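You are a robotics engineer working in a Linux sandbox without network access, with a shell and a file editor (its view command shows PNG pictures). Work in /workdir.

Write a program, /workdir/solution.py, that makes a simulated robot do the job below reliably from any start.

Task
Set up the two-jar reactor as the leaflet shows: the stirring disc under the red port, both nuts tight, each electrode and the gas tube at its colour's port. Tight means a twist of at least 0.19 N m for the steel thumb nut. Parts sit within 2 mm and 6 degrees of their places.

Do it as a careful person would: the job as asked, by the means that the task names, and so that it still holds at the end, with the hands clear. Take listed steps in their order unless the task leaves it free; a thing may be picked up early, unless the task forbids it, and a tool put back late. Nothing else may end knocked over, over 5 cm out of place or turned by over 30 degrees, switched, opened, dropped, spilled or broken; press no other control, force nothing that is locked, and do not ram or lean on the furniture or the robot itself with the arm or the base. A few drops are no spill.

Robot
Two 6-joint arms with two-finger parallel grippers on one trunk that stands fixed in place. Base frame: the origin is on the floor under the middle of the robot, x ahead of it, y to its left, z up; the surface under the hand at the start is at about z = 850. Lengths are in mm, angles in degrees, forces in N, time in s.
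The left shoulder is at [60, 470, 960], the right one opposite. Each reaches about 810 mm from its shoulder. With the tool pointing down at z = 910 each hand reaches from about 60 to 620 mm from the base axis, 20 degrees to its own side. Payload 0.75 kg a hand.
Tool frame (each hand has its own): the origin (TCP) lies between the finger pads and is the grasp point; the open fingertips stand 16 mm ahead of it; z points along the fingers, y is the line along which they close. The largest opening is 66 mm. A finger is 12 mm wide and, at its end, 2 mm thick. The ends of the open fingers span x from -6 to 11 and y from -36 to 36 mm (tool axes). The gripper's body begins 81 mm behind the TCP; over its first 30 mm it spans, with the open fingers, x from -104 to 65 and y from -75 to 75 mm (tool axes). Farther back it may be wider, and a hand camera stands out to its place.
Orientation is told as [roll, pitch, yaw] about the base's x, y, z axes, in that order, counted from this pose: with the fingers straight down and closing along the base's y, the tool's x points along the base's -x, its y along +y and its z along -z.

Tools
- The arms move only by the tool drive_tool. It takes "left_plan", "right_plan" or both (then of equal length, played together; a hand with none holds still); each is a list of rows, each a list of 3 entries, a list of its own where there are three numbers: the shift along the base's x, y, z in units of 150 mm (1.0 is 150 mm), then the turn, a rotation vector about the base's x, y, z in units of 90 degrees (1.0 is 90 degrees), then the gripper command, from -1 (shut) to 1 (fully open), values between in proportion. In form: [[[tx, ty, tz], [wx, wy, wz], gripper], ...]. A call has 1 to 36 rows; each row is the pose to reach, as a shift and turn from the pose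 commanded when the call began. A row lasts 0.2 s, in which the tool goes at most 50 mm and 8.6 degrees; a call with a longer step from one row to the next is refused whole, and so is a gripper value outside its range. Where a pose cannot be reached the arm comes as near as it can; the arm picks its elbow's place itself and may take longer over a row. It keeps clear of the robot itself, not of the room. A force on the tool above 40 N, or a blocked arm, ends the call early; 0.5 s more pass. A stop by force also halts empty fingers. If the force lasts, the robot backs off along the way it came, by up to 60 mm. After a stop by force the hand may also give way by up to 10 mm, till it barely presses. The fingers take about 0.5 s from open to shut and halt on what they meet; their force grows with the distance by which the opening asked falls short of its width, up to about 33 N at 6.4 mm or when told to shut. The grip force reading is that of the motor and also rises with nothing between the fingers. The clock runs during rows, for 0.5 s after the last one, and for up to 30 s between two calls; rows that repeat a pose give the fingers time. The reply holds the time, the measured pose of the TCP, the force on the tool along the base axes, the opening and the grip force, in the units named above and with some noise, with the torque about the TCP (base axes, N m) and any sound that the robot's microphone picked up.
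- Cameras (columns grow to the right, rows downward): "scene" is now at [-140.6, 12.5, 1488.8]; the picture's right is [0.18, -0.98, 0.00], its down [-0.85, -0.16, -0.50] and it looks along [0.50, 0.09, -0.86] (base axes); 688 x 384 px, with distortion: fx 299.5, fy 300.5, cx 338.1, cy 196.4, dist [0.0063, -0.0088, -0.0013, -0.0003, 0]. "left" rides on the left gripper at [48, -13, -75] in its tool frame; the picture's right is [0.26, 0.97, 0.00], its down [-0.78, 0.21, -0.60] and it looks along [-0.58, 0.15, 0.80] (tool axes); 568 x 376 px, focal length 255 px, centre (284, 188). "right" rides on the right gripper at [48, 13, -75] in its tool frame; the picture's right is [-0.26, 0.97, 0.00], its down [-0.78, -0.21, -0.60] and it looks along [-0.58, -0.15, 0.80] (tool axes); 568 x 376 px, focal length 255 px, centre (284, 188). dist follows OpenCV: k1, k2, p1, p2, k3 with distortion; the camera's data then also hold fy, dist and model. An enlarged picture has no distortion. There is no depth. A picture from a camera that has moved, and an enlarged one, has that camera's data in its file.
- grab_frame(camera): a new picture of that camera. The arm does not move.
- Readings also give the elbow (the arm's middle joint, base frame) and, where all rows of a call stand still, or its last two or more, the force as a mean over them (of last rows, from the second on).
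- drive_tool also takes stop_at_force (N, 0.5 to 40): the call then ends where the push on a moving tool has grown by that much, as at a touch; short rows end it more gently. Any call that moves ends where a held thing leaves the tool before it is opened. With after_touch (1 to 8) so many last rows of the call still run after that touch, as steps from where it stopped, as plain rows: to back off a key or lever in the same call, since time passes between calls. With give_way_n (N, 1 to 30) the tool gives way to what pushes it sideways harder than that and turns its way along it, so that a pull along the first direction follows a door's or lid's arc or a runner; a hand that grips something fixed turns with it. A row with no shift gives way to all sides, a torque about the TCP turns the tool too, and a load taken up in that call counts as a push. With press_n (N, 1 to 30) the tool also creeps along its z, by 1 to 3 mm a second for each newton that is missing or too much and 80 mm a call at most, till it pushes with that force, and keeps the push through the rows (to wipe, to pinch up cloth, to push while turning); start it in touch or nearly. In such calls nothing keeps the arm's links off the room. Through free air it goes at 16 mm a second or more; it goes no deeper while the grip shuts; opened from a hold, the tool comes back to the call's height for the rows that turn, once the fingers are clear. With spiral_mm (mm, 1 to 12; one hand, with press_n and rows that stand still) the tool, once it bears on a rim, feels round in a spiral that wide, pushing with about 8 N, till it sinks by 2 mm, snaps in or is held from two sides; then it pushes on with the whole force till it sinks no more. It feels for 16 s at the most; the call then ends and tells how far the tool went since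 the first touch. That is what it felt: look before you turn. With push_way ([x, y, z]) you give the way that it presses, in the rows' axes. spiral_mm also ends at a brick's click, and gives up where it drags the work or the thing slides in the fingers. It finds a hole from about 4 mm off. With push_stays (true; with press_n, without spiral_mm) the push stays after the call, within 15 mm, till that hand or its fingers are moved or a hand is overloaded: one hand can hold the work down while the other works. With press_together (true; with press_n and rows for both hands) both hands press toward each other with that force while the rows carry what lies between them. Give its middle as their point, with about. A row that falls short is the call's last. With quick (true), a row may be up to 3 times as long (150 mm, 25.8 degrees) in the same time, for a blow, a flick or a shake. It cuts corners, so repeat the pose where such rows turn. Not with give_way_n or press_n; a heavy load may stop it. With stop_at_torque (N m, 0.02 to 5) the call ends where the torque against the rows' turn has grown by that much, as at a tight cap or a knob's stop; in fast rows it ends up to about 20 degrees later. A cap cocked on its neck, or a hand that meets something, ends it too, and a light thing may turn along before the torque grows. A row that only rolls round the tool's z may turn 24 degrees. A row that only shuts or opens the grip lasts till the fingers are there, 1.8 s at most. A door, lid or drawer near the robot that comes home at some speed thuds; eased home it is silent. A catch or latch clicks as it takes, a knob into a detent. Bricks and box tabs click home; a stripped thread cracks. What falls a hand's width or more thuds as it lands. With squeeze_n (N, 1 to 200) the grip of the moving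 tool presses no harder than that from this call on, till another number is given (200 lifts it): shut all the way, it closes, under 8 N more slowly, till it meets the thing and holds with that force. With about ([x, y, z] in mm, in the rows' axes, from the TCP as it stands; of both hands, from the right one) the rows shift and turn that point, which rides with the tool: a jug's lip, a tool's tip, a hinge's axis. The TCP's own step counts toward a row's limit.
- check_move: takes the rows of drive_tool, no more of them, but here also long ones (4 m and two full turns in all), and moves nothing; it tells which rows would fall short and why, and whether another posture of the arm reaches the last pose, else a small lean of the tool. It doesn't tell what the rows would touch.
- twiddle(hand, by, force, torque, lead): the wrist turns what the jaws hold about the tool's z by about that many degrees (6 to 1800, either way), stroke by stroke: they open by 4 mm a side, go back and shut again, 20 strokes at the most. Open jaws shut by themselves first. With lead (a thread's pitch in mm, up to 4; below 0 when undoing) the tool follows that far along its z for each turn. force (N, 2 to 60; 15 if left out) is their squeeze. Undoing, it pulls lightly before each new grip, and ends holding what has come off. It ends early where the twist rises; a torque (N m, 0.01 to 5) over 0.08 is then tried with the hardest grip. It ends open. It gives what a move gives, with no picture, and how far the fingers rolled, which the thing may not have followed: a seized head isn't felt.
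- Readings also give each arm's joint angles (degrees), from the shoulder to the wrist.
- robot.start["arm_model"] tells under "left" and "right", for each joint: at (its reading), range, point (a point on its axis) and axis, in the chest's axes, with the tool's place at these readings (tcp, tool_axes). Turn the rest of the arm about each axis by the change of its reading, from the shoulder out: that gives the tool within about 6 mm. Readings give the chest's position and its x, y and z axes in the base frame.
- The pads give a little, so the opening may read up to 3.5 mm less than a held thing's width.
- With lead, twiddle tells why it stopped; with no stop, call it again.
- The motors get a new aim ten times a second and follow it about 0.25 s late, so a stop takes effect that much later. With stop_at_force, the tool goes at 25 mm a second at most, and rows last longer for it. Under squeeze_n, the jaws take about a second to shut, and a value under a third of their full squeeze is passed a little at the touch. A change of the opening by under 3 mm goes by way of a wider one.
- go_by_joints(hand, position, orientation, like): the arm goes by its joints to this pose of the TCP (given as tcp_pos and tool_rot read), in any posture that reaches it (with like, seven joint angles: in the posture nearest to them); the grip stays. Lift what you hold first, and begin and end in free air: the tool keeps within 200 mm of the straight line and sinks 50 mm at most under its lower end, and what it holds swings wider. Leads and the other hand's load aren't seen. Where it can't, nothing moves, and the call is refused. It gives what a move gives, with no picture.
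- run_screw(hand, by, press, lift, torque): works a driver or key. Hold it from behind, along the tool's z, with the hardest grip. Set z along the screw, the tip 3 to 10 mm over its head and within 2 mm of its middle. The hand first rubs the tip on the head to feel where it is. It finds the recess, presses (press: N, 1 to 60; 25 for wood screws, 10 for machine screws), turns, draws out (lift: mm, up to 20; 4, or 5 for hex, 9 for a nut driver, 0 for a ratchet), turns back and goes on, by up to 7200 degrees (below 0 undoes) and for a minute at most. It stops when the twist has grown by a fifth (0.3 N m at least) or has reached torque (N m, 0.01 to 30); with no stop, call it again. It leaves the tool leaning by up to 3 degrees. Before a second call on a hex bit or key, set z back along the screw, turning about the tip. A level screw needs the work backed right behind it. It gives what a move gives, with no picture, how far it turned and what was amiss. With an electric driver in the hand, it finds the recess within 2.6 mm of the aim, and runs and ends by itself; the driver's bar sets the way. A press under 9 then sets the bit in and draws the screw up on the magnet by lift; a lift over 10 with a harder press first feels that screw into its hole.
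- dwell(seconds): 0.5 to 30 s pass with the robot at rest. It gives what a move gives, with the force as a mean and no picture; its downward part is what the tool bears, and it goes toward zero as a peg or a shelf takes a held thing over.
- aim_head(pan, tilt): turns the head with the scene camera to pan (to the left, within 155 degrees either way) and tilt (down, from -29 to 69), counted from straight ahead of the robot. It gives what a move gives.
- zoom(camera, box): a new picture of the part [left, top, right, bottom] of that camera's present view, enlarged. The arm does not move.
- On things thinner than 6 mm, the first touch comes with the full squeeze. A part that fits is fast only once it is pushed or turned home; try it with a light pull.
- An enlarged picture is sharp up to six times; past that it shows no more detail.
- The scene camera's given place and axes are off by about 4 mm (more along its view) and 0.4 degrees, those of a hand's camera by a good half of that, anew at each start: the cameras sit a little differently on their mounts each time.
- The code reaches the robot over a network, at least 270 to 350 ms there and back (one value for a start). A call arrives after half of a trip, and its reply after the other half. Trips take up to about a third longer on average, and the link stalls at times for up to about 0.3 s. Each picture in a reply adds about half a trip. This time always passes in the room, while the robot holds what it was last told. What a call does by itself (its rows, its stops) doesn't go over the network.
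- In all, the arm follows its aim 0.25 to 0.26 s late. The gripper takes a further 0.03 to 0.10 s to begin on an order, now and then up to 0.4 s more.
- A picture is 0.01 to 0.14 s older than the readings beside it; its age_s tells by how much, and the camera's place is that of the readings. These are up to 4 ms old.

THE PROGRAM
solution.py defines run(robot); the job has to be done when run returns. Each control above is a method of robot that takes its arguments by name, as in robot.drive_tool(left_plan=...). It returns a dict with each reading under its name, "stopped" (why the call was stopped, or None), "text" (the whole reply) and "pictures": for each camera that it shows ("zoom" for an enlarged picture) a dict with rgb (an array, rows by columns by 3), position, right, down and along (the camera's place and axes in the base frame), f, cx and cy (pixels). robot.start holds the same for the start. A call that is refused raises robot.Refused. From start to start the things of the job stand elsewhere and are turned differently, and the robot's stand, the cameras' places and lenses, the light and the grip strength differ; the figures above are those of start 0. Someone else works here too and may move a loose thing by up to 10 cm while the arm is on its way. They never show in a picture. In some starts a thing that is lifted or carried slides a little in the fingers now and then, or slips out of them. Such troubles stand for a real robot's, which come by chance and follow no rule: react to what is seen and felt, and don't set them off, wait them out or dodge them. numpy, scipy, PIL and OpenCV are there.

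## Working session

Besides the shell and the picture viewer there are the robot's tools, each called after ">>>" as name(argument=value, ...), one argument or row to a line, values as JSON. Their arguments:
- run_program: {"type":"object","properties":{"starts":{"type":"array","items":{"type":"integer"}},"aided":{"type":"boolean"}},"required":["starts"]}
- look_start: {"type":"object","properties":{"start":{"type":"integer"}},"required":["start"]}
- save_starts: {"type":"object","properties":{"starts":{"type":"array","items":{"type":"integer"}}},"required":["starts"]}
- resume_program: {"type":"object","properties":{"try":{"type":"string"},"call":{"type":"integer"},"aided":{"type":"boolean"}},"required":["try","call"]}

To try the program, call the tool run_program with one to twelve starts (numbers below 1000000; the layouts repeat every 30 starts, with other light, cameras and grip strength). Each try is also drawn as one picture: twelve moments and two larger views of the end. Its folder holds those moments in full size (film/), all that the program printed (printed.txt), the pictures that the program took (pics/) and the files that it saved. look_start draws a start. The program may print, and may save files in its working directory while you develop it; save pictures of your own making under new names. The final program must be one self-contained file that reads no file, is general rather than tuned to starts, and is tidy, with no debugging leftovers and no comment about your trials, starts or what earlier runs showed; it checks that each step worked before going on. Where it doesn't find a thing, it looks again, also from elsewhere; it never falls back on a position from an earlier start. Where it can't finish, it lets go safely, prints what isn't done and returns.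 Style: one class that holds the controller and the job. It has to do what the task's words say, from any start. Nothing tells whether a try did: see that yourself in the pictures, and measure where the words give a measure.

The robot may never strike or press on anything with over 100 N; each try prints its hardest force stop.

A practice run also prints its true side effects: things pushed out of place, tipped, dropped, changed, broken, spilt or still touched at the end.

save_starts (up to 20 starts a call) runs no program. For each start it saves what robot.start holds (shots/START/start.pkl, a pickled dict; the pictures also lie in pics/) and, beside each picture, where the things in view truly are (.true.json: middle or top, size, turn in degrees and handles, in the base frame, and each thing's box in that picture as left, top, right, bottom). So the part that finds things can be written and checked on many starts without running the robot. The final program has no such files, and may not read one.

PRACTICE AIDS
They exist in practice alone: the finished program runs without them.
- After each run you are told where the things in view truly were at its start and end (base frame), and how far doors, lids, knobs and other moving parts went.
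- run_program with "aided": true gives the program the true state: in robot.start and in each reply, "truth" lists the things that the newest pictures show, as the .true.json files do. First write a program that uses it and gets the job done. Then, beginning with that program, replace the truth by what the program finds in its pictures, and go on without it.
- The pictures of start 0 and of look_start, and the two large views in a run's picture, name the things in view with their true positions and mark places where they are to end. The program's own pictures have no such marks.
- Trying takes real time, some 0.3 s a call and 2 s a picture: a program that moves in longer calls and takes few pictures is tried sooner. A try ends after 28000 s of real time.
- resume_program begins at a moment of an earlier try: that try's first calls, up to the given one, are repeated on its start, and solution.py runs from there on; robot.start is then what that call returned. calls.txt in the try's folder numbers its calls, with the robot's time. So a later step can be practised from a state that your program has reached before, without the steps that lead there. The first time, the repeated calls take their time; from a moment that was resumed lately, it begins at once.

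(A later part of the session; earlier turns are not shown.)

```bash
cd /workdir/runs; ls 036_*/ | head -80; grep -v " down \| look " 036_start31/log.txt | sed -n '/plan lid/,$p' | cut -c1-220 | head -230
```

```text
036_start31/:
calls.log
calls.txt
ck47.pkl
film.png
log.txt
ov
printed.txt
solution.py
views.pkl

036_start34/:
calls.log
calls.txt
ck1003.pkl
ck1014.pkl
ck1041.pkl
ck263.pkl
ck345.pkl
ck490.pkl
ck520.pkl
ck618.pkl
ck630.pkl
ck653.pkl
ck665.pkl
ck684.pkl
ck696.pkl
ck731.pkl
ck742.pkl
ck822.pkl
ck836.pkl
ck922.pkl
ck934.pkl
ck965.pkl
ck976.pkl
film.png
log.txt
ov
printed.txt
solution.py
views.pkl

036_start39/:
calls.log
calls.txt
ck481.pkl
ck641.pkl
ck673.pkl
ck708.pkl
ck741.pkl
ck755.pkl
ck796.pkl
ck810.pkl
ck838.pkl
ck852.pkl
ck882.pkl
ck896.pkl
ck925.pkl
ck940.pkl
ck966.pkl
film.png
log.txt
ov
printed.txt
solution.py
views.pkl

036_start41/:
calls.log
calls.txt
ck664.pkl
ck697.pkl
ck731.pkl
ck754.pkl
ck766.pkl
ck797.pkl
ck809.pkl
ck847.pkl
ck858.pkl
ck889.pkl
287 546s plan lid right -40 16.51 [-62.8 -268.0 0.4 -0.1 -0.0 -2.8] [0.0 0.0 92.0 0.0 0.0 0.0] 0
291 558s see_lid sc 0.99 n 264 [0.6 -0.8 0.4 -0.0 0.0 0.1] True [-62.2 -268.8 0.8 -0.1 -0.0 -2.7] 0.45
293 562s see_lid sc 0.99 n 388 [-0.5 0.5 -0.2 -0.1 -0.0 0.1] True [-62.7 -268.3 0.6 -0.2 -0.1 -2.5] 0.45
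297 570s grip [0.2 -0.6 -0.5 -0.0 -0.1 0.1] 55.70
298 572s checkpoint
300 577s held sc 0.91 n 302 [-0.0 -0.0 -0.4 0.3 -0.0 -0.2] sc 0.91 n 302 [-0.0 -0.0 -0.5 0.3 -0.0 -0.2]
302 577s host sc 0.60 n 252 [-0.1 -0.1 0.1 -0.0 -0.0 0.1]
322 608s host sc 0.72 n 152 [0.1 1.3 0.0 -0.0 -0.0 -0.1]
322 608s sits_lid sc 0.96 n 335 [-0.6 -1.5 0.2 0.1 -0.0 0.0]
322 608s truth [('lid', '[-1.0 0.0 97.0]', 0)]
322 608s checkpoint
325 629s see_nut sc 0.33 n 80 [-0.3 -0.6 0.0 0.0 -0.0 -2.2] False [7.4 -398.4 6.7 -177.6 90.0 22.7] 0.50
326 629s see_nut sc 0.62 n 106 [2.3 -0.7 -0.0 0.0 -0.0 -10.4] False [-100.2 -82.3 6.7 -172.8 90.0 76.7] 0.48
327 629s see_nut sc 0.41 n 80 [0.9 0.6 -0.0 0.0 0.0 -1.2] False [-4.1 -421.3 6.7 179.4 90.0 178.2] 0.48
328 629s see_nut sc 0.65 n 106 [-0.5 0.1 0.0 0.1 -0.0 -13.3] False [-103.4 -136.8 6.7 173.7 89.9 82.9] 0.46
332 672s see_nut sc 0.29 n 94 [3.0 1.4 0.1 -0.0 0.0 -0.0] False [-9.1 -75.2 102.1 -0.0 0.0 -0.0] 0.59
333 672s see_nut sc 0.36 n 94 [2.5 1.5 0.1 -0.0 -0.0 0.0] False [16.3 -75.2 102.1 -0.0 -0.0 0.0] 0.57
341 701s see_nut sc 0.86 n 93 [0.2 -1.3 0.0 0.0 -0.0 -0.0] True [84.2 -87.3 0.0 0.0 -0.0 -0.0] 0.86
341 701s plan nut left -5 1.12 [94.3 106.5 0.0 -0.0 -0.0 0.0] [0.0 98.0 108.3 0.0 0.0 75.0] 0
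345 714s see_nut sc 0.69 n 91 [0.9 -1.0 -0.1 0.0 0.0 -0.0] True [95.1 105.5 -0.1 0.0 0.0 -0.0] 0.74
348 719s see_nut sc 0.64 n 91 [-0.4 -1.1 0.1 -0.0 -0.1 -0.0] True [94.7 104.5 0.0 -0.0 -0.0 -0.0] 0.74
358 739s grip [1.0 0.9 -1.2 0.2 -0.2 0.1] 24.80
359 741s checkpoint
361 744s held sc 0.51 n 82 [-0.2 -0.3 0.4 -0.2 0.1 0.0] sc 0.61 n 84 [-0.4 -1.1 2.0 -1.1 0.1 0.0]
363 744s host sc 0.75 n 228 [-1.1 -1.4 0.4 0.0 -0.0 0.1]
380 768s host sc 0.92 n 236 [-0.3 0.3 0.2 -0.0 -0.0 0.1]
380 768s sits_nut sc 0.68 n 91 [0.5 0.2 -0.3 -0.2 0.6 -0.0]
383 776s host sc 0.78 n 811 [-0.1 0.1 0.3 0.1 -0.2 0.3]
383 776s sits_nut sc 0.62 n 91 [0.6 0.3 0.1 0.0 0.2 -0.0]
386 783s screw left 0.00 6.30
386 783s checkpoint
389 787s back [-1.2 -2.0 3.8 0.2 1.0 -0.5] -0.02
394 797s gripped [-0.1 -1.0 2.7 -0.2 -0.6 -0.4] 24.60 [0.8 0.0 0.0]
396 802s turned 279.55 5.52 [0.4 -1.7 8.9] 0.01 [2.9 -1.2 1.1] 
399 808s back [1.8 0.9 10.3 -0.1 -0.2 -0.2] 0.02
402 814s gripped [-0.2 0.4 -1.1 0.3 0.1 -0.1] 25.00 [-1.3 2.6 -0.1]
404 819s turned 279.52 4.75 [0.6 -1.5 3.3] 0.01 [3.2 -3.2 7.9] 
407 825s back [-0.4 0.4 9.6 0.5 -0.0 -0.3] 0.00
411 833s gripped [-0.3 -0.8 1.5 0.0 -0.1 -0.2] 24.90 [-3.4 3.4 0.2]
413 838s turned 279.26 3.97 [0.4 -1.6 5.2] 0.01 [5.1 -2.5 8.3] 
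416 845s back [0.6 -0.6 8.8 0.5 -0.1 -0.0] 0.02
419 851s gripped [-0.2 0.6 -0.4 -0.2 0.3 0.0] 24.80 [2.0 -2.4 0.3]
421 856s turned 279.63 3.19 [-0.8 -1.4 3.4] 0.02 [1.3 -3.6 0.3] 
424 862s back [-0.2 1.9 10.2 0.4 0.0 -0.4] -0.01
426 866s gripped [-0.7 -0.5 -0.2 -0.2 -0.1 0.2] 24.70 [-1.9 2.2 0.1]
428 871s turned 279.33 2.42 [0.3 -1.6 2.1] 0.01 [0.2 -0.8 4.2] 
431 878s back [-0.0 0.5 7.9 0.5 -0.0 -0.4] 0.02
435 885s gripped [-0.5 -0.1 0.3 -0.1 0.0 -0.4] 24.80 [-1.0 -0.4 -1.3]
437 890s turned 279.59 1.64 [1.1 -1.3 1.9] 0.05 [0.0 -0.2 0.9] 
440 896s back [-1.1 0.8 8.1 0.4 0.0 -0.4] 0.05
443 902s gripped [-0.3 0.4 -0.3 -0.2 0.1 0.0] 24.80 [-1.5 1.6 2.8]
445 907s turned 279.73 0.86 [0.3 -1.3 -0.4] 0.02 [-0.2 0.2 4.8] 
448 914s back [-0.7 0.8 7.9 0.4 0.1 -0.5] 0.03
453 923s gripped [-0.1 0.1 -1.1 0.2 0.0 -0.5] 25.20 [0.2 -0.4 7.4]
455 932s turned 279.35 0.09 [0.4 -1.2 -1.7] 0.02 [-4.1 4.1 5.7] 
458 939s back [0.9 -0.4 7.9 0.3 -0.2 -0.4] 0.06
463 948s gripped [-0.3 -0.4 1.0 -0.2 -0.2 -0.2] 25.10 [3.7 -2.7 0.7]
465 952s turned 48.23 0 [-0.2 -0.0 0.8] -0.19 [-1.2 0.2 0.4] eft hand): the torque grew by the amount
470 960s host sc 0.88 n 799 [0.3 0.4 0.6 0.1 -0.1 0.1]
470 960s sits_nut sc 0.61 n 92 [-0.1 -0.1 -0.8 0.2 0.2 0.0]
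475 971s gripped [-0.2 0.2 1.1 -0.3 -0.0 -0.4] 24.30 [4.0 -2.4 -0.3]
477 974s tight -2.13 0.14 [-0.2 0.3 1.1] None
478 975s tight -0.33 0.14 [-0.3 0.3 1.1] None
479 977s tight 1.34 0.21 [-0.3 0.4 1.1] None
480 978s tight 3.35 0.21 [-0.4 0.5 1.1] None
481 980s tight 5.36 0.23 [-0.5 0.6 1.1] None
482 981s tight 7.17 0.26 [-0.4 0.6 1.0] None
483 982s tight 9.09 0.20 [-0.5 0.8 1.0] None
484 984s tight 11.11 0.23 [-0.6 1.1 1.0] None
485 985s tight 13.15 0.17 [-0.6 1.5 1.1] None
486 987s tight 15.19 0.20 [-0.4 1.6 1.0] None
487 988s tight 18.36 0.07 [-0.6 2.4 1.0] None
488 990s tight 19.69 0.17 [-0.7 2.7 1.1] None
489 991s tight 22.23 0.08 [-0.6 3.4 1.0] None
490 992s tight 24.08 0.14 [-0.4 3.7 0.9] None
491 994s tight 26.10 0.18 [-0.4 3.9 1.1] None
492 995s tight 27.82 0.18 [-0.4 4.2 1.1] None
493 997s tight 29.96 0.19 [-0.3 4.5 1.0] None
494 998s tight 31.79 0.18 [-0.2 4.8 1.0] None
495 1000s tight 33.71 0.19 [-0.1 4.9 1.1] None
496 1001s tight 35.79 0.23 [0.2 5.7 1.2] None
497 1002s tight 36.81 0.33 [0.3 5.8 1.2] None
498 1004s tight 40.73 0.04 [0.9 6.3 1.0] None
499 1005s tight 42.86 0.05 [1.1 6.8 1.0] None
500 1007s tight 44.80 0.07 [1.3 7.1 1.1] None
501 1009s tight 46.38 0.11 [1.6 7.4 1.0] None
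502 1010s tight 48.37 0.10 [2.2 7.9 1.0] None
503 1012s tight 50.57 0.11 [2.4 8.3 1.1] None
504 1013s tight 52.37 0.07 [2.6 8.5 1.1] None
505 1014s tight 53.66 0.26 [2.7 8.7 1.1] None
506 1016s tight 57.31 0.00 [3.6 9.2 1.1] None
507 1018s tight 59.20 0.03 [4.1 9.5 1.1] None
508 1019s tight 61.04 0.01 [4.4 9.6 1.3] None
509 1020s tight 63.09 0.02 [4.8 9.8 1.3] None
510 1022s tight 64.93 0.09 [5.1 10.2 1.2] None
511 1023s tight 67.00 0.01 [5.5 10.4 1.3] None
512 1025s tight 68.30 0.18 [5.8 10.3 1.2] None
515 1029s trouble the nut does not get tight
515 1029s truth [('jar', '[0.0 -53.0 49.0]', 0), ('collar', '[0.0 -53.0 84.0]', 0), ('jar', '[1.0 52.0 49.0]', 0), ('collar', '[1.0 52.0 84.0]', 0), ('disc', '[2.0 52.0 23.0]', 0), ('lid', '[0.0 -1.0 97.0]', 0), ('bushin
518 1033s host sc 0.87 n 713 [0.6 -0.1 0.4 0.1 -0.2 0.1]
518 1033s sits_nut sc 0.68 n 91 [-0.2 -0.5 -1.0 0.5 0.3 0.0]
521 1039s screw left 0.00 0.00
521 1039s checkpoint
524 1044s back [-0.7 -1.1 2.5 0.7 0.9 -0.3] -0.01
528 1052s gripped [-1.2 0.4 0.2 -0.1 0.0 -0.3] 24.80 [3.5 -4.3 -0.5]
530 1055s turned 29.47 0 [0.7 2.8 0.4] -0.06 [-1.0 1.6 -0.1] eft hand): the torque grew by the amount
535 1063s host sc 0.85 n 767 [0.5 -0.1 0.5 0.1 -0.2 0.1]
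535 1063s sits_nut sc 0.69 n 91 [-0.6 0.1 -1.1 0.5 0.1 -0.0]
539 1073s gripped [-0.5 0.5 -0.2 -0.1 -0.2 -0.0] 25.10 [4.3 -2.5 0.2]
541 1075s tight -2.55 0.09 [-0.6 0.6 -0.3] None
542 1077s tight 0.31 -0.00 [-0.7 0.7 -0.1] None
543 1078s tight 1.98 0.02 [-0.7 0.8 -0.2] None
544 1080s tight 3.79 0.07 [-0.8 0.9 -0.1] None
545 1081s tight 5.49 0.15 [-1.0 1.1 -0.1] None
546 1082s tight 7.41 0.16 [-1.1 1.5 -0.3] None
547 1084s tight 9.23 0.16 [-0.9 1.4 -0.3] None
548 1085s tight 10.98 0.15 [-1.2 1.6 -0.2] None
549 1087s tight 13.16 0.19 [-0.9 1.7 -0.2] None
550 1088s tight 15.37 0.20 [-1.1 1.9 0.3] None
551 1090s tight 16.95 0.20 [-1.0 2.1 0.3] None
552 1091s tight 19.03 0.17 [-1.0 2.3 0.3] None
553 1092s tight 22.08 -0.01 [-1.2 3.3 0.1] None
554 1094s tight 23.17 0.20 [-1.1 3.4 0.1] None
555 1095s tight 25.69 0.14 [-0.8 3.7 -0.1] None
556 1097s tight 27.74 0.16 [-0.6 4.1 -0.1] None
557 1098s tight 29.58 0.13 [-0.8 4.7 0.1] None
558 1100s tight 31.66 0.15 [-0.7 5.1 0.1] None
559 1101s tight 33.92 0.16 [-0.5 5.5 -0.1] None
560 1102s tight 35.42 0.18 [-0.3 5.8 -0.1] None
561 1104s tight 37.91 0.07 [-0.2 6.4 0.2] None
562 1105s tight 38.83 0.25 [-0.1 6.6 0.3] None
563 1107s tight 40.14 0.39 [0.0 6.7 0.3] None
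564 1109s tight 44.36 0.07 [0.7 7.2 0.5] None
565 1110s tight 45.78 0.13 [0.9 7.4 0.5] None
566 1112s tight 48.15 0.09 [1.2 8.0 0.3] None
567 1113s tight 50.09 0.12 [1.6 8.3 0.3] None
568 1114s tight 51.95 0.10 [1.8 8.5 0.4] None
569 1116s tight 53.92 0.08 [2.1 8.8 0.4] None
570 1117s tight 55.44 0.23 [2.7 9.0 0.5] None
571 1119s tight 56.44 0.30 [2.7 9.1 0.5] None
572 1121s tight 60.70 0.00 [3.2 9.6 0.4] None
573 1122s tight 62.54 0.00 [3.7 9.8 0.4] None
574 1124s tight 64.36 0.09 [4.2 10.0 0.7] None
575 1125s tight 66.38 0.08 [4.4 10.2 0.7] None
576 1126s tight 68.24 0.03 [4.9 10.4 0.8] None
579 1131s trouble the nut does not get tight
579 1131s truth [('jar', '[0.0 -53.0 49.0]', 0), ('collar', '[0.0 -54.0 84.0]', 0), ('jar', '[1.0 51.0 49.0]', 0), ('collar', '[1.0 52.0 84.0]', 0), ('disc', '[2.0 51.0 23.0]', 0), ('lid', '[0.0 -1.0 97.0]', 0), ('bushin
582 1134s host sc 0.84 n 769 [-0.1 -0.2 0.4 0.1 -0.2 0.2]
582 1134s sits_nut sc 0.70 n 91 [-0.4 -0.0 -1.3 0.5 0.0 -0.0]
585 1141s screw left 0.00 0.00
585 1141s checkpoint
588 1146s back [-1.3 -2.7 -3.2 1.2 1.4 -0.7] -0.00
592 1153s gripped [-0.7 -1.4 1.9 -0.3 0.2 -0.5] 24.40 [-1.2 -0.2 -1.0]
594 1155s turned 6.48 0 [-0.6 -3.2 1.7] -0.03 [0.6 -0.1 1.2] eft hand): the torque grew by the amount
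600 1165s host sc 0.86 n 777 [0.1 -0.2 0.4 0.1 -0.2 0.2]
600 1165s sits_nut sc 0.66 n 91 [-0.1 0.4 -0.7 0.5 0.0 0.0]
606 1178s gripped [-0.8 0.5 -2.3 0.3 0.2 0.3] 25.00 [-2.3 2.2 2.4]
608 1181s tight -3.05 0.12 [-0.7 0.5 -2.4] None
609 1182s tight -0.49 0.09 [-0.6 0.5 -2.8] None
610 1184s tight 1.93 0.01 [-0.6 0.8 -3.3] None
611 1185s tight 3.75 -0.01 [-0.7 1.0 -3.5] None
612 1187s tight 5.76 -0.01 [-0.8 1.2 -3.7] None
613 1188s tight 7.45 0.05 [-0.9 1.2 -3.8] None
614 1190s tight 9.26 0.10 [-0.8 1.3 -3.8] None
615 1191s tight 11.26 0.13 [-0.9 1.4 -3.9] None
616 1192s tight 12.76 0.16 [-0.9 1.4 -4.0] None
617 1194s tight 14.58 0.20 [-0.8 1.5 -4.1] None
618 1195s tight 17.10 0.11 [-0.8 1.7 -4.2] None
619 1197s tight 19.00 0.16 [-0.8 1.7 -4.2] None
620 1198s tight 21.15 0.15 [-0.4 2.0 -4.3] None
621 1200s tight 23.06 0.17 [-0.4 2.1 -4.3] None
622 1201s tight 25.18 0.17 [-0.4 2.2 -4.3] None
623 1202s tight 27.03 0.17 [-0.4 2.3 -4.3] None
624 1204s tight 29.13 0.13 [-0.5 2.5 -4.3] None
625 1205s tight 31.03 0.13 [-0.4 2.7 -4.3] None
626 1207s tight 33.78 -0.03 [-0.2 3.2 -4.2] None
627 1208s tight 35.25 0.08 [-0.0 3.5 -4.2] None
628 1210s tight 36.87 0.16 [0.1 3.7 -4.2] None
629 1211s tight 38.67 0.22 [0.1 3.7 -4.3] None
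630 1212s tight 41.42 0.14 [0.3 4.2 -4.2] None
631 1214s tight 43.17 0.13 [0.8 4.5 -4.2] None
632 1215s tight 45.20 0.15 [0.9 4.8 -4.1] None
633 1217s tight 47.04 0.13 [1.2 5.1 -4.5] None
634 1218s tight 49.27 0.11 [1.2 5.4 -4.4] None
635 1220s tight 50.89 0.17 [1.6 5.5 -4.3] None
636 1221s tight 53.05 0.15 [1.8 5.7 -4.3] None
637 1222s tight 55.68 0.05 [2.1 6.3 -4.1] None
638 1224s tight 56.76 0.16 [2.3 6.2 -4.1] None
639 1225s tight 58.37 0.22 [2.4 6.3 -4.1] None
640 1227s tight 60.78 0.19 [2.8 6.0 -4.4] None
641 1228s tight 62.28 0.23 [3.0 6.0 -4.3] None
642 1230s tight 64.28 0.23 [3.1 5.9 -4.3] None
643 1231s tight 66.33 0.24 [3.4 5.8 -4.3] None
646 1235s trouble the nut does not get tight
646 1235s truth [('jar', '[0.0 -53.0 49.0]', 0), ('collar', '[-1.0 -53.0 84.0]', 0), ('jar', '[0.0 51.0 49.0]', 0), ('collar', '[-1.0 52.0 84.0]', 0), ('disc', '[1.0 51.0 23.0]', 0), ('lid', '[0.0 -1.0 97.0]', 0), ('bush
649 1239s host sc 0.85 n 760 [-0.0 -0.1 0.3 0.1 -0.2 0.2]
649 1239s sits_nut sc 0.63 n 92 [-0.1 0.1 -0.7 0.3 0.2 0.0]
652 1246s screw left 0.00 0.00
652 1246s checkpoint
655 1250s back [-0.1 -1.3 -0.9 1.0 1.2 -0.5] 0.02
659 1258s gripped [-0.3 0.5 -0.6 0.0 0.0 -0.2] 24.80 [1.9 -2.6 1.1]
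661 1262s turned 28.90 0 [1.1 2.7 -0.4] -0.05 [-1.3 0.0 -0.1] eft hand): the torque grew by the amount
666 1270s host sc 0.88 n 760 [0.1 -0.1 0.4 0.1 -0.2 0.1]
666 1270s sits_nut sc 0.66 n 91 [-0.1 0.0 -0.7 0.2 0.1 -0.0]
670 1278s gripped [-0.6 0.6 -0.6 0.0 -0.4 -0.2] 25.00 [5.4 -3.4 -0.6]
672 1281s tight -1.62 0.02 [-0.8 1.1 -0.6] None
673 1282s tight 0.15 0.01 [-0.8 1.3 -0.7] None
674 1284s tight 1.77 0.08 [-0.8 1.4 -0.6] None
675 1285s tight 3.37 0.09 [-1.1 1.6 -0.6] None
676 1287s tight 5.42 0.14 [-1.1 1.5 -0.7] None
677 1288s tight 7.20 0.17 [-1.1 1.6 -0.7] None
678 1290s tight 9.22 0.19 [-1.1 1.7 -0.6] None
679 1291s tight 11.15 0.19 [-1.1 1.8 -0.5] None
680 1292s tight 13.40 0.18 [-1.3 2.2 -0.2] None
681 1294s tight 15.18 0.21 [-1.3 2.5 -0.2] None
682 1295s tight 18.41 0.05 [-1.2 3.2 -0.3] None
683 1297s tight 19.51 0.24 [-1.3 3.5 -0.2] None
684 1298s tight 21.82 0.11 [-1.3 4.0 -0.2] None
685 1300s tight 23.99 0.11 [-1.3 4.5 -0.1] None
686 1301s tight 25.65 0.20 [-1.1 4.7 -0.1] None
687 1302s tight 27.31 0.14 [-0.9 5.1 -0.1] None
688 1304s tight 29.17 0.20 [-0.9 5.7 -0.3] None
689 1305s tight 31.42 0.17 [-0.9 6.2 -0.2] None
690 1307s tight 33.47 0.14 [-0.3 6.8 -0.1] None
691 1308s tight 34.19 0.34 [-0.2 6.9 -0.1] None
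692 1310s tight 35.84 0.45 [-0.3 7.1 0.1] None
698 1317s host sc 0.86 n 744 [0.5 -0.2 0.3 0.1 -0.2 -0.0]
698 1317s sits_nut sc 0.67 n 91 [0.0 -0.0 -1.1 0.4 0.4 -0.0]
698 1317s truth [('nut', '[0.0 97.0 109.0]', 0), ('nut', '[84.0 -87.0 6.0]', 0)]
698 1317s checkpoint
```

```bash
cd /workdir/runs; for d in 036_*; do echo "== $d"; awk '/ tight /{ if(!on){printf "%s | ", g}; on=1; printf "%s ", $5; last=$6" "$7" "$8; next} {if(on){print " -> " last; on=0}} / gripped /{g=$4" "$5" "$6" w"$10}' $d/log.txt; done; grep -h "gripper_force" -m1 036_start31/calls.txt | head -2; sed -n 470,480p 036_start31/calls.txt; sed -n 474,478p 036_start31/calls.log | cut -c1-400
```

```text
== 036_start31
[-0.2 0.2 1.1 w24.30 | 0.14 0.14 0.21 0.21 0.23 0.26 0.20 0.23 0.17 0.20 0.07 0.17 0.08 0.14 0.18 0.18 0.19 0.18 0.19 0.23 0.33 0.04 0.05 0.07 0.11 0.10 0.11 0.07 0.26 0.00 0.03 0.01 0.02 0.09 0.01 0.18  -> [5.8 10.3 1.2]
[-0.5 0.5 -0.2 w25.10 | 0.09 -0.00 0.02 0.07 0.15 0.16 0.16 0.15 0.19 0.20 0.20 0.17 -0.01 0.20 0.14 0.16 0.13 0.15 0.16 0.18 0.07 0.25 0.39 0.07 0.13 0.09 0.12 0.10 0.08 0.23 0.30 0.00 0.00 0.09 0.08 0.03  -> [4.9 10.4 0.8]
[-0.8 0.5 -2.3 w25.00 | 0.12 0.09 0.01 -0.01 -0.01 0.05 0.10 0.13 0.16 0.20 0.11 0.16 0.15 0.17 0.17 0.17 0.13 0.13 -0.03 0.08 0.16 0.22 0.14 0.13 0.15 0.13 0.11 0.17 0.15 0.05 0.16 0.22 0.19 0.23 0.23 0.24  -> [3.4 5.8 -4.3]
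[-0.6 0.6 -0.6 w25.00 | 0.02 0.01 0.08 0.09 0.14 0.17 0.19 0.19 0.18 0.21 0.05 0.24 0.11 0.11 0.20 0.14 0.20 0.17 0.14 0.34 0.45  -> [-0.3 7.1 0.1]
== 036_start34
[-0.3 -1.0 -1.8 w24.70 | 0.16 0.16 0.11 0.12 0.10 0.14 0.22 0.22 0.25 0.27  -> [-1.4 -0.3 -2.2]
[0.8 0.4 -0.2 w24.30 | 0.16 0.19 0.22 0.25 0.28  -> [0.9 0.4 -0.2]
== 036_start39
[-0.5 -0.6 0.6 w24.60 | 0.13 -0.04 0.02 0.11 0.17 0.17 0.20 0.21 0.25 0.28 0.32  -> [-0.7 -0.9 0.1]
[0.8 0.8 0.6 w24.70 | 0.16 0.18 0.17 0.08 0.09 0.08 0.02 0.14 0.13 0.18 0.24 0.26 0.32  -> [2.3 0.8 -0.3]
== 036_start41
[0.1 -1.4 0.4 w24.50 | 0.16 0.19 0.21 0.25 0.26  -> [0.3 -1.5 0.4]
[-0.2 -0.2 0.4 w24.50 | 0.08 0.06 0.01 0.13 0.17 0.20 0.22 0.22 0.27 0.30  -> [-0.5 -0.2 -0.1]
== 036_start42
[-1.1 -0.3 -0.6 w25.00 | 0.15 0.15 0.18 0.13 0.09 0.12 0.08 0.12 0.17 0.22 0.19 0.26 0.26  -> [-2.0 0.1 -0.8]
[-1.4 -0.6 -1.5 w25.10 | 0.10 0.14 0.13 0.12 0.05 0.08 0.14 0.16 0.24 0.24 0.28 0.29  -> [-1.7 -0.3 -1.5]
== 036_start44
[1.0 0.1 -1.2 w24.30 | 0.17 0.15 0.22 0.26 0.25 0.26 0.27  -> [1.4 0.2 -1.4]
[0.9 0.5 -0.1 w24.30 | 0.15 0.20 0.23 0.26 0.24 0.23 0.25 0.25 0.22 0.29 0.21 0.09 0.23 0.17 0.17 0.14 0.17 0.20 0.20 0.15 0.18 0.31 0.35  -> [-5.3 -1.8 0.0]
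== 036_start45
[-0.1 -0.8 0.5 w24.50 | 0.10 -0.00 0.08 0.12 0.16 0.21 0.21 0.22 0.26 0.31  -> [-2.2 0.3 1.6]
[0.5 -0.0 -0.3 w24.40 | 0.16 0.15 0.25 0.24 0.30 0.32  -> [0.8 -0.0 -0.4]
== 036_start46
[0.4 -0.4 -1.2 w24.70 | 0.14 0.18 0.21 0.26 0.29  -> [0.2 0.0 -1.1]
[-0.2 -0.3 -0.5 w24.60 | 0.18 0.21 0.23 0.26 0.34  -> [-0.4 -0.1 -0.6]
== 036_start47
[0.2 0.1 0.5 w24.90 | 0.21 0.21 0.26 0.30  -> [0.3 0.2 0.3]
[-0.3 -0.3 0.1 w24.40 | 0.18 0.21 0.21 0.24 0.26 0.26  -> [-0.1 0.1 0.3]
== 036_start48
[-0.2 -0.9 -1.3 w25.00 | 0.21 0.15 0.16 0.17 0.18 0.09 0.10 0.08 0.08 0.03 0.03 0.02 0.09 0.17 0.19 0.26 0.23 0.30 0.28  -> [-0.4 0.2 -3.5]
[-0.2 -0.0 1.0 w24.30 | 0.17 0.21 0.19 0.16 0.15 0.16 0.10 0.09 0.13 0.10 0.05 0.02 0.01 0.03 0.07 0.17 0.16 0.23 0.22 0.21 0.20 0.25 0.20 0.21 0.21 0.03 0.15 0.22 0.12 0.18 0.14 0.14 0.17 0.16 0.10 0.24  -> [-5.3 1.9 -1.5]
[0.2 -0.1 -0.2 w24.60 | 0.04 0.05 0.03 0.15 0.23 0.26 0.25 0.28 0.27  -> [-0.3 -0.3 -0.7]
470 961.3 s zoom
471 964.0 s drive_tool
472 965.7 s drive_tool
473 967.5 s drive_tool
474 969.4 s drive_tool
475 971.3 s drive_tool
476 972.4 s drive_tool
477 973.8 s drive_tool
478 975.2 s drive_tool
479 976.7 s drive_tool
480 978.1 s drive_tool
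474 969.4 drive_tool {'left_plan': 5} None | left joints allow a turn about the tool's z of: [170.0, -170.0]
475 971.3 drive_tool {'left_plan': 2} None | left joints allow a turn about the tool's z of: [170.0, -170.0]
476 972.4 drive_tool {'left_plan': 1} None | left joints allow a turn about the tool's z of: [170.0, -170.0]
477 973.8 drive_tool {'left_plan': 3} None | left joints allow a turn about the tool's z of: [170.0, -170.0]
478 975.2 drive_tool {'left_plan': 3} None | left joints allow a turn about the tool's z of: [170.0, -170.0]
```

```bash
cd /workdir; ls runs | wc -l; ls runs/035_start1 runs/034* | head -60
```

```text
132
runs/034_start7:
calls.log
calls.txt
film.png
log.txt
ov
printed.txt
solution.py
views.pkl

runs/035_start1:
calls.log
calls.txt
film.png
log.txt
ov
printed.txt
solution.py
views.pkl
```

```bash
cd /workdir/runs; tail -12 036_start31/log.txt | cut -c1-400; grep -n "trouble\|plan nut\|plan bush\|fingers\|pull" 036_start31/log.txt | cut -c1-200; cat ../dev/x_rock.py; cat ../dev/t_ck.py; ls 036_start48 036_start44 036_start46
```

```text
690 1307s tight 33.47 0.14 [-0.3 6.8 -0.1] None
691 1308s tight 34.19 0.34 [-0.2 6.9 -0.1] None
692 1310s tight 35.84 0.45 [-0.3 7.1 0.1] None
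697 1317s look l sc 0.78 n 753 [0.2 -0.1 0.0 -0.0 0.0 -0.0]
698 1317s host sc 0.86 n 744 [0.5 -0.2 0.3 0.1 -0.2 -0.0]
698 1317s sits_nut sc 0.67 n 91 [0.0 -0.0 -1.1 0.4 0.4 -0.0]
698 1317s truth [('nut', '[0.0 97.0 109.0]', 0), ('nut', '[84.0 -87.0 6.0]', 0)]
698 1317s checkpoint
698 1317s trouble there is no way to take the nut
698 1317s truth [('jar', '[0.0 -53.0 49.0]', 0), ('collar', '[0.0 -53.0 84.0]', 0), ('jar', '[0.0 51.0 49.0]', 0), ('collar', '[0.0 52.0 84.0]', 0), ('disc', '[2.0 51.0 23.0]', 0), ('lid', '[0.0 -1.0 97.0]', 0), ('bushing', '[-64.0 -41.0 9.0]', 0), ('bushing', '[-57.0 130.0 9.0]', 0), ('bushing', '[-86.0 -67.0 9.0]', 0), ('red', '[95.0 -356.0 56.0]', 0), ('green', '[95.0 -176.0 56.0]', 0), ('yello
698 1317s trouble there is no way to take the nut
698 1317s truth [('jar', '[0.0 -53.0 49.0]', 0), ('collar', '[0.0 -53.0 84.0]', 0), ('jar', '[0.0 51.0 49.0]', 0), ('collar', '[0.0 52.0 84.0]', 0), ('disc', '[2.0 51.0 23.0]', 0), ('lid', '[0.0 -1.0 97.0]', 0), ('bushing', '[-64.0 -41.0 9.0]', 0), ('bushing', '[-57.0 130.0 9.0]', 0), ('bushing', '[-86.0 -67.0 9.0]', 0), ('red', '[95.0 -356.0 56.0]', 0), ('green', '[95.0 -176.0 56.0]', 0), ('yello
21:27 38s fingers sc 0.91 n 270 [-3.0 -0.2 1.3 0.1 -0.0 -0.0]
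32:41 71s fingers sc 0.89 n 270 [-2.4 0.6 4.6 -0.0 0.0 -0.0]
39:47 93s pull right [-55.2 -323.9 28.1 180.0 25.0 170.0] 3.27 [-24.7 0.0 0.0 0.0 0.0 0.0]
44:60 123s pull right [-59.3 -207.2 27.9 180.0 25.0 180.0] 2.18 [-20.6 0.0 0.0 0.0 0.0 0.0]
49:74 146s plan bushing left 25 5.38 [100.8 2.0 2.9 0.0 -0.1 0.0] [-64.0 -40.0 0.0 0.0 0.0 0.0] 0
57:95 196s plan nut left 50 21.21 [91.2 -113.8 0.1 -0.0 0.1 -0.0] [-64.0 -120.0 0.0 0.0 0.0 -15.0] 0
61:101 217s trouble the nut has gone from under the hand
223:341 701s plan nut left -5 1.12 [94.3 106.5 0.0 -0.0 -0.0 0.0] [0.0 98.0 108.3 0.0 0.0 75.0] 0
314:515 1029s trouble the nut does not get tight
364:579 1131s trouble the nut does not get tight
414:646 1235s trouble the nut does not get tight
454:698 1317s trouble there is no way to take the nut
456:698 1317s trouble there is no way to take the nut
from wrap import *
plain=job.holds
job.holds=lambda name,tight:[h for h in plain(name,tight) if name!='disc' or h.tilt==-30]
class XR(Dev):
    def drop_in(s,arm,seat,depth):
        goal=shift(z=depth+6)@seat@inv(arm.held.pose);c=point(goal@arm.held.pose,z=5)
        opts=[motion(np.r_[0,0,0,goal[:3,1]*a*DEG],c)@goal for a in (-70,70)]
        goal=max(opts,key=lambda t:-t[2,2])
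        goal=min([shift(*c)@T@shift(*-c)@goal for T in compass(12)],key=lambda t:s.posture_cost(arm,t[None],22,s.terrain())[0])
        s.travel(arm,shift(z=30)@goal);s.settle(arm,goal,1,1.5);s.release(arm,2.5,30)
    def step_done(s): s.truth_now('disc','jar')
    def rock_first(s,disc):
        s.truth_now('disc');print('rock',[(t['centre'],t['tilt']) for t in s.robot.now if 'disc' in t['name']]);super().rock_first(disc)
    def trial(s):
        s.most=4;s.survey();s.todo.pop(0)
        while s.todo[0].name in ('disc','jar'): s.persist(s.do_step)
        print('end',[(t['centre'],t['tilt']) for t in s.robot.now if 'disc' in t['name']])
        for name in ('blue','red'):
            b=[x for x in s.loose if x.name==name][0];at=min(RACK_SLOTS,key=lambda at:norm(b.pose[:2,3]-at))
            s.persist(lambda:s.shift_to(s.plan(b,[place(name,inv(s.stand.pose)@shift(*at,RACK_TOP-SHAFTS[name]),SHAFTS[name])])))
from wrap import *
class Off(Reactor):
    def __init__(s,f):
        d=pickle.load(open(f,'rb'));s.robot=Record(start=d.pop('start'));s.__dict__.update(d)
        s.ground=piled(bare_table(),[s.board,s.shades[1],*[body('base',[tube(105,-110,-50),tube(70,-50,60)],arm.base) for arm in s.arms]])
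036_start44:
calls.log
calls.txt
ck1006.pkl
ck1050.pkl
ck1062.pkl
ck1104.pkl
ck312.pkl
ck445.pkl
ck635.pkl
ck758.pkl
ck780.pkl
ck794.pkl
ck817.pkl
ck831.pkl
ck864.pkl
ck876.pkl
ck898.pkl
ck911.pkl
ck950.pkl
ck964.pkl
ck992.pkl
film.png
log.txt
ov
printed.txt
solution.py
views.pkl

036_start46:
calls.log
calls.txt
ck1059.pkl
ck1121.pkl
ck1133.pkl
ck1166.pkl
ck1180.pkl
ck1210.pkl
ck1223.pkl
ck1283.pkl
ck1296.pkl
ck1323.pkl
ck701.pkl
ck901.pkl
ck978.pkl
film.png
log.txt
ov
printed.txt
solution.py
views.pkl

036_start48:
calls.log
calls.txt
ck1032.pkl
ck1044.pkl
ck1074.pkl
ck1085.pkl
ck1109.pkl
ck1120.pkl
ck1144.pkl
ck779.pkl
ck817.pkl
ck852.pkl
ck877.pkl
ck892.pkl
ck986.pkl
ck998.pkl
film.png
log.txt
ov
printed.txt
solution.py
views.pkl
```

```bash
cd /workdir/runs; grep -v " look " 036_start46/log.txt | grep -n "sits_disc\|over \|trouble\|stall\|('disc" | cut -c1-200 | head -50; for d in 036_*; do echo $d $(grep sits_disc $d/log.txt | awk '{printf "%.0f ", $5*$7}'); done
```

```text
91:196 416s over [0.3 -0.7 43.8 0.1 0.2 -0.1] [-0.1 1.0 -1.5] 20.82
93:202 423s sits_disc sc 0.23 n 48 [-12.1 15.0 -0.0 -0.0 -0.0 -0.0]
95:205 431s sits_disc sc 0.27 n 58 [-11.3 10.7 0.0 -0.0 -0.0 0.0]
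97:209 441s sits_disc sc 0.31 n 58 [-9.8 6.4 -0.0 -0.0 -0.0 0.0]
99:212 448s sits_disc sc 0.31 n 58 [-12.4 13.5 0.0 -0.0 -0.0 -0.0]
120:257 551s sits_disc sc 0.31 n 59 [-7.5 17.0 -0.0 -0.0 0.0 0.0]
122:260 559s sits_disc sc 0.25 n 59 [-3.3 14.1 0.0 0.0 0.0 0.0]
124:264 570s sits_disc sc 0.40 n 58 [-1.3 15.2 0.0 -0.0 -0.0 0.0]
126:267 578s sits_disc sc 0.31 n 53 [-6.5 18.3 0.0 -0.0 -0.0 0.0]
147:313 682s sits_disc sc 0.59 n 58 [-12.2 7.8 -0.0 0.0 -0.0 0.0]
149:316 690s sits_disc sc 0.72 n 58 [-12.3 7.7 0.1 -0.0 -0.0 -0.0]
150:316 690s truth [('disc', '[-12.0 60.0 23.0]', 0), ('jar stand', '[0.0 0.0 57.0]', 0)]
348:719 1475s stall 6.19
356:730 1491s stall 5.94
367:743 1508s stall 11.88
376:754 1524s stall 10.47
384:763 1536s stall 6.34
391:771 1547s stall 5.48
400:782 1562s stall 6.64
408:793 1578s stall 5.46
416:804 1593s stall 7.24
425:814 1605s stall 6.60
435:825 1619s stall 6.58
443:834 1630s stall 6.62
455:848 1648s stall 6.90
463:858 1662s stall 6.34
472:869 1676s stall 6.56
479:879 1692s stall 5.58
481:880 1692s trouble the bushing does not go in
482:880 1692s truth [('jar', '[-4.0 -54.0 49.0]', 0), ('collar', '[-1.0 50.0 84.0]', 0), ('jar', '[-1.0 50.0 49.0]', 0), ('collar', '[-5.0 -54.0 84.0]', 0), ('disc', '[-11.0 59.0 23.0]', 0), ('lid', '
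498:918 1764s stall 8.21
505:927 1776s stall 9.01
516:941 1795s stall 8.85
523:949 1805s stall 9.73
575:1029 1952s stall 8.61
605:1075 2033s stall 72.16
616:1087 2048s stall 71.94
628:1100 2064s stall 71.82
718:1240 2335s stall 69.89
725:1251 2351s stall 69.50
734:1263 2368s stall 69.31
036_start31 43 52
036_start34 44 47
036_start39 41 47
036_start41 40 44
036_start42 43 47
036_start44 49 51
036_start45 42 42
036_start46 11 16 18 18 18 15 23 16 34 42
036_start47 47 52
036_start48 40 47
```

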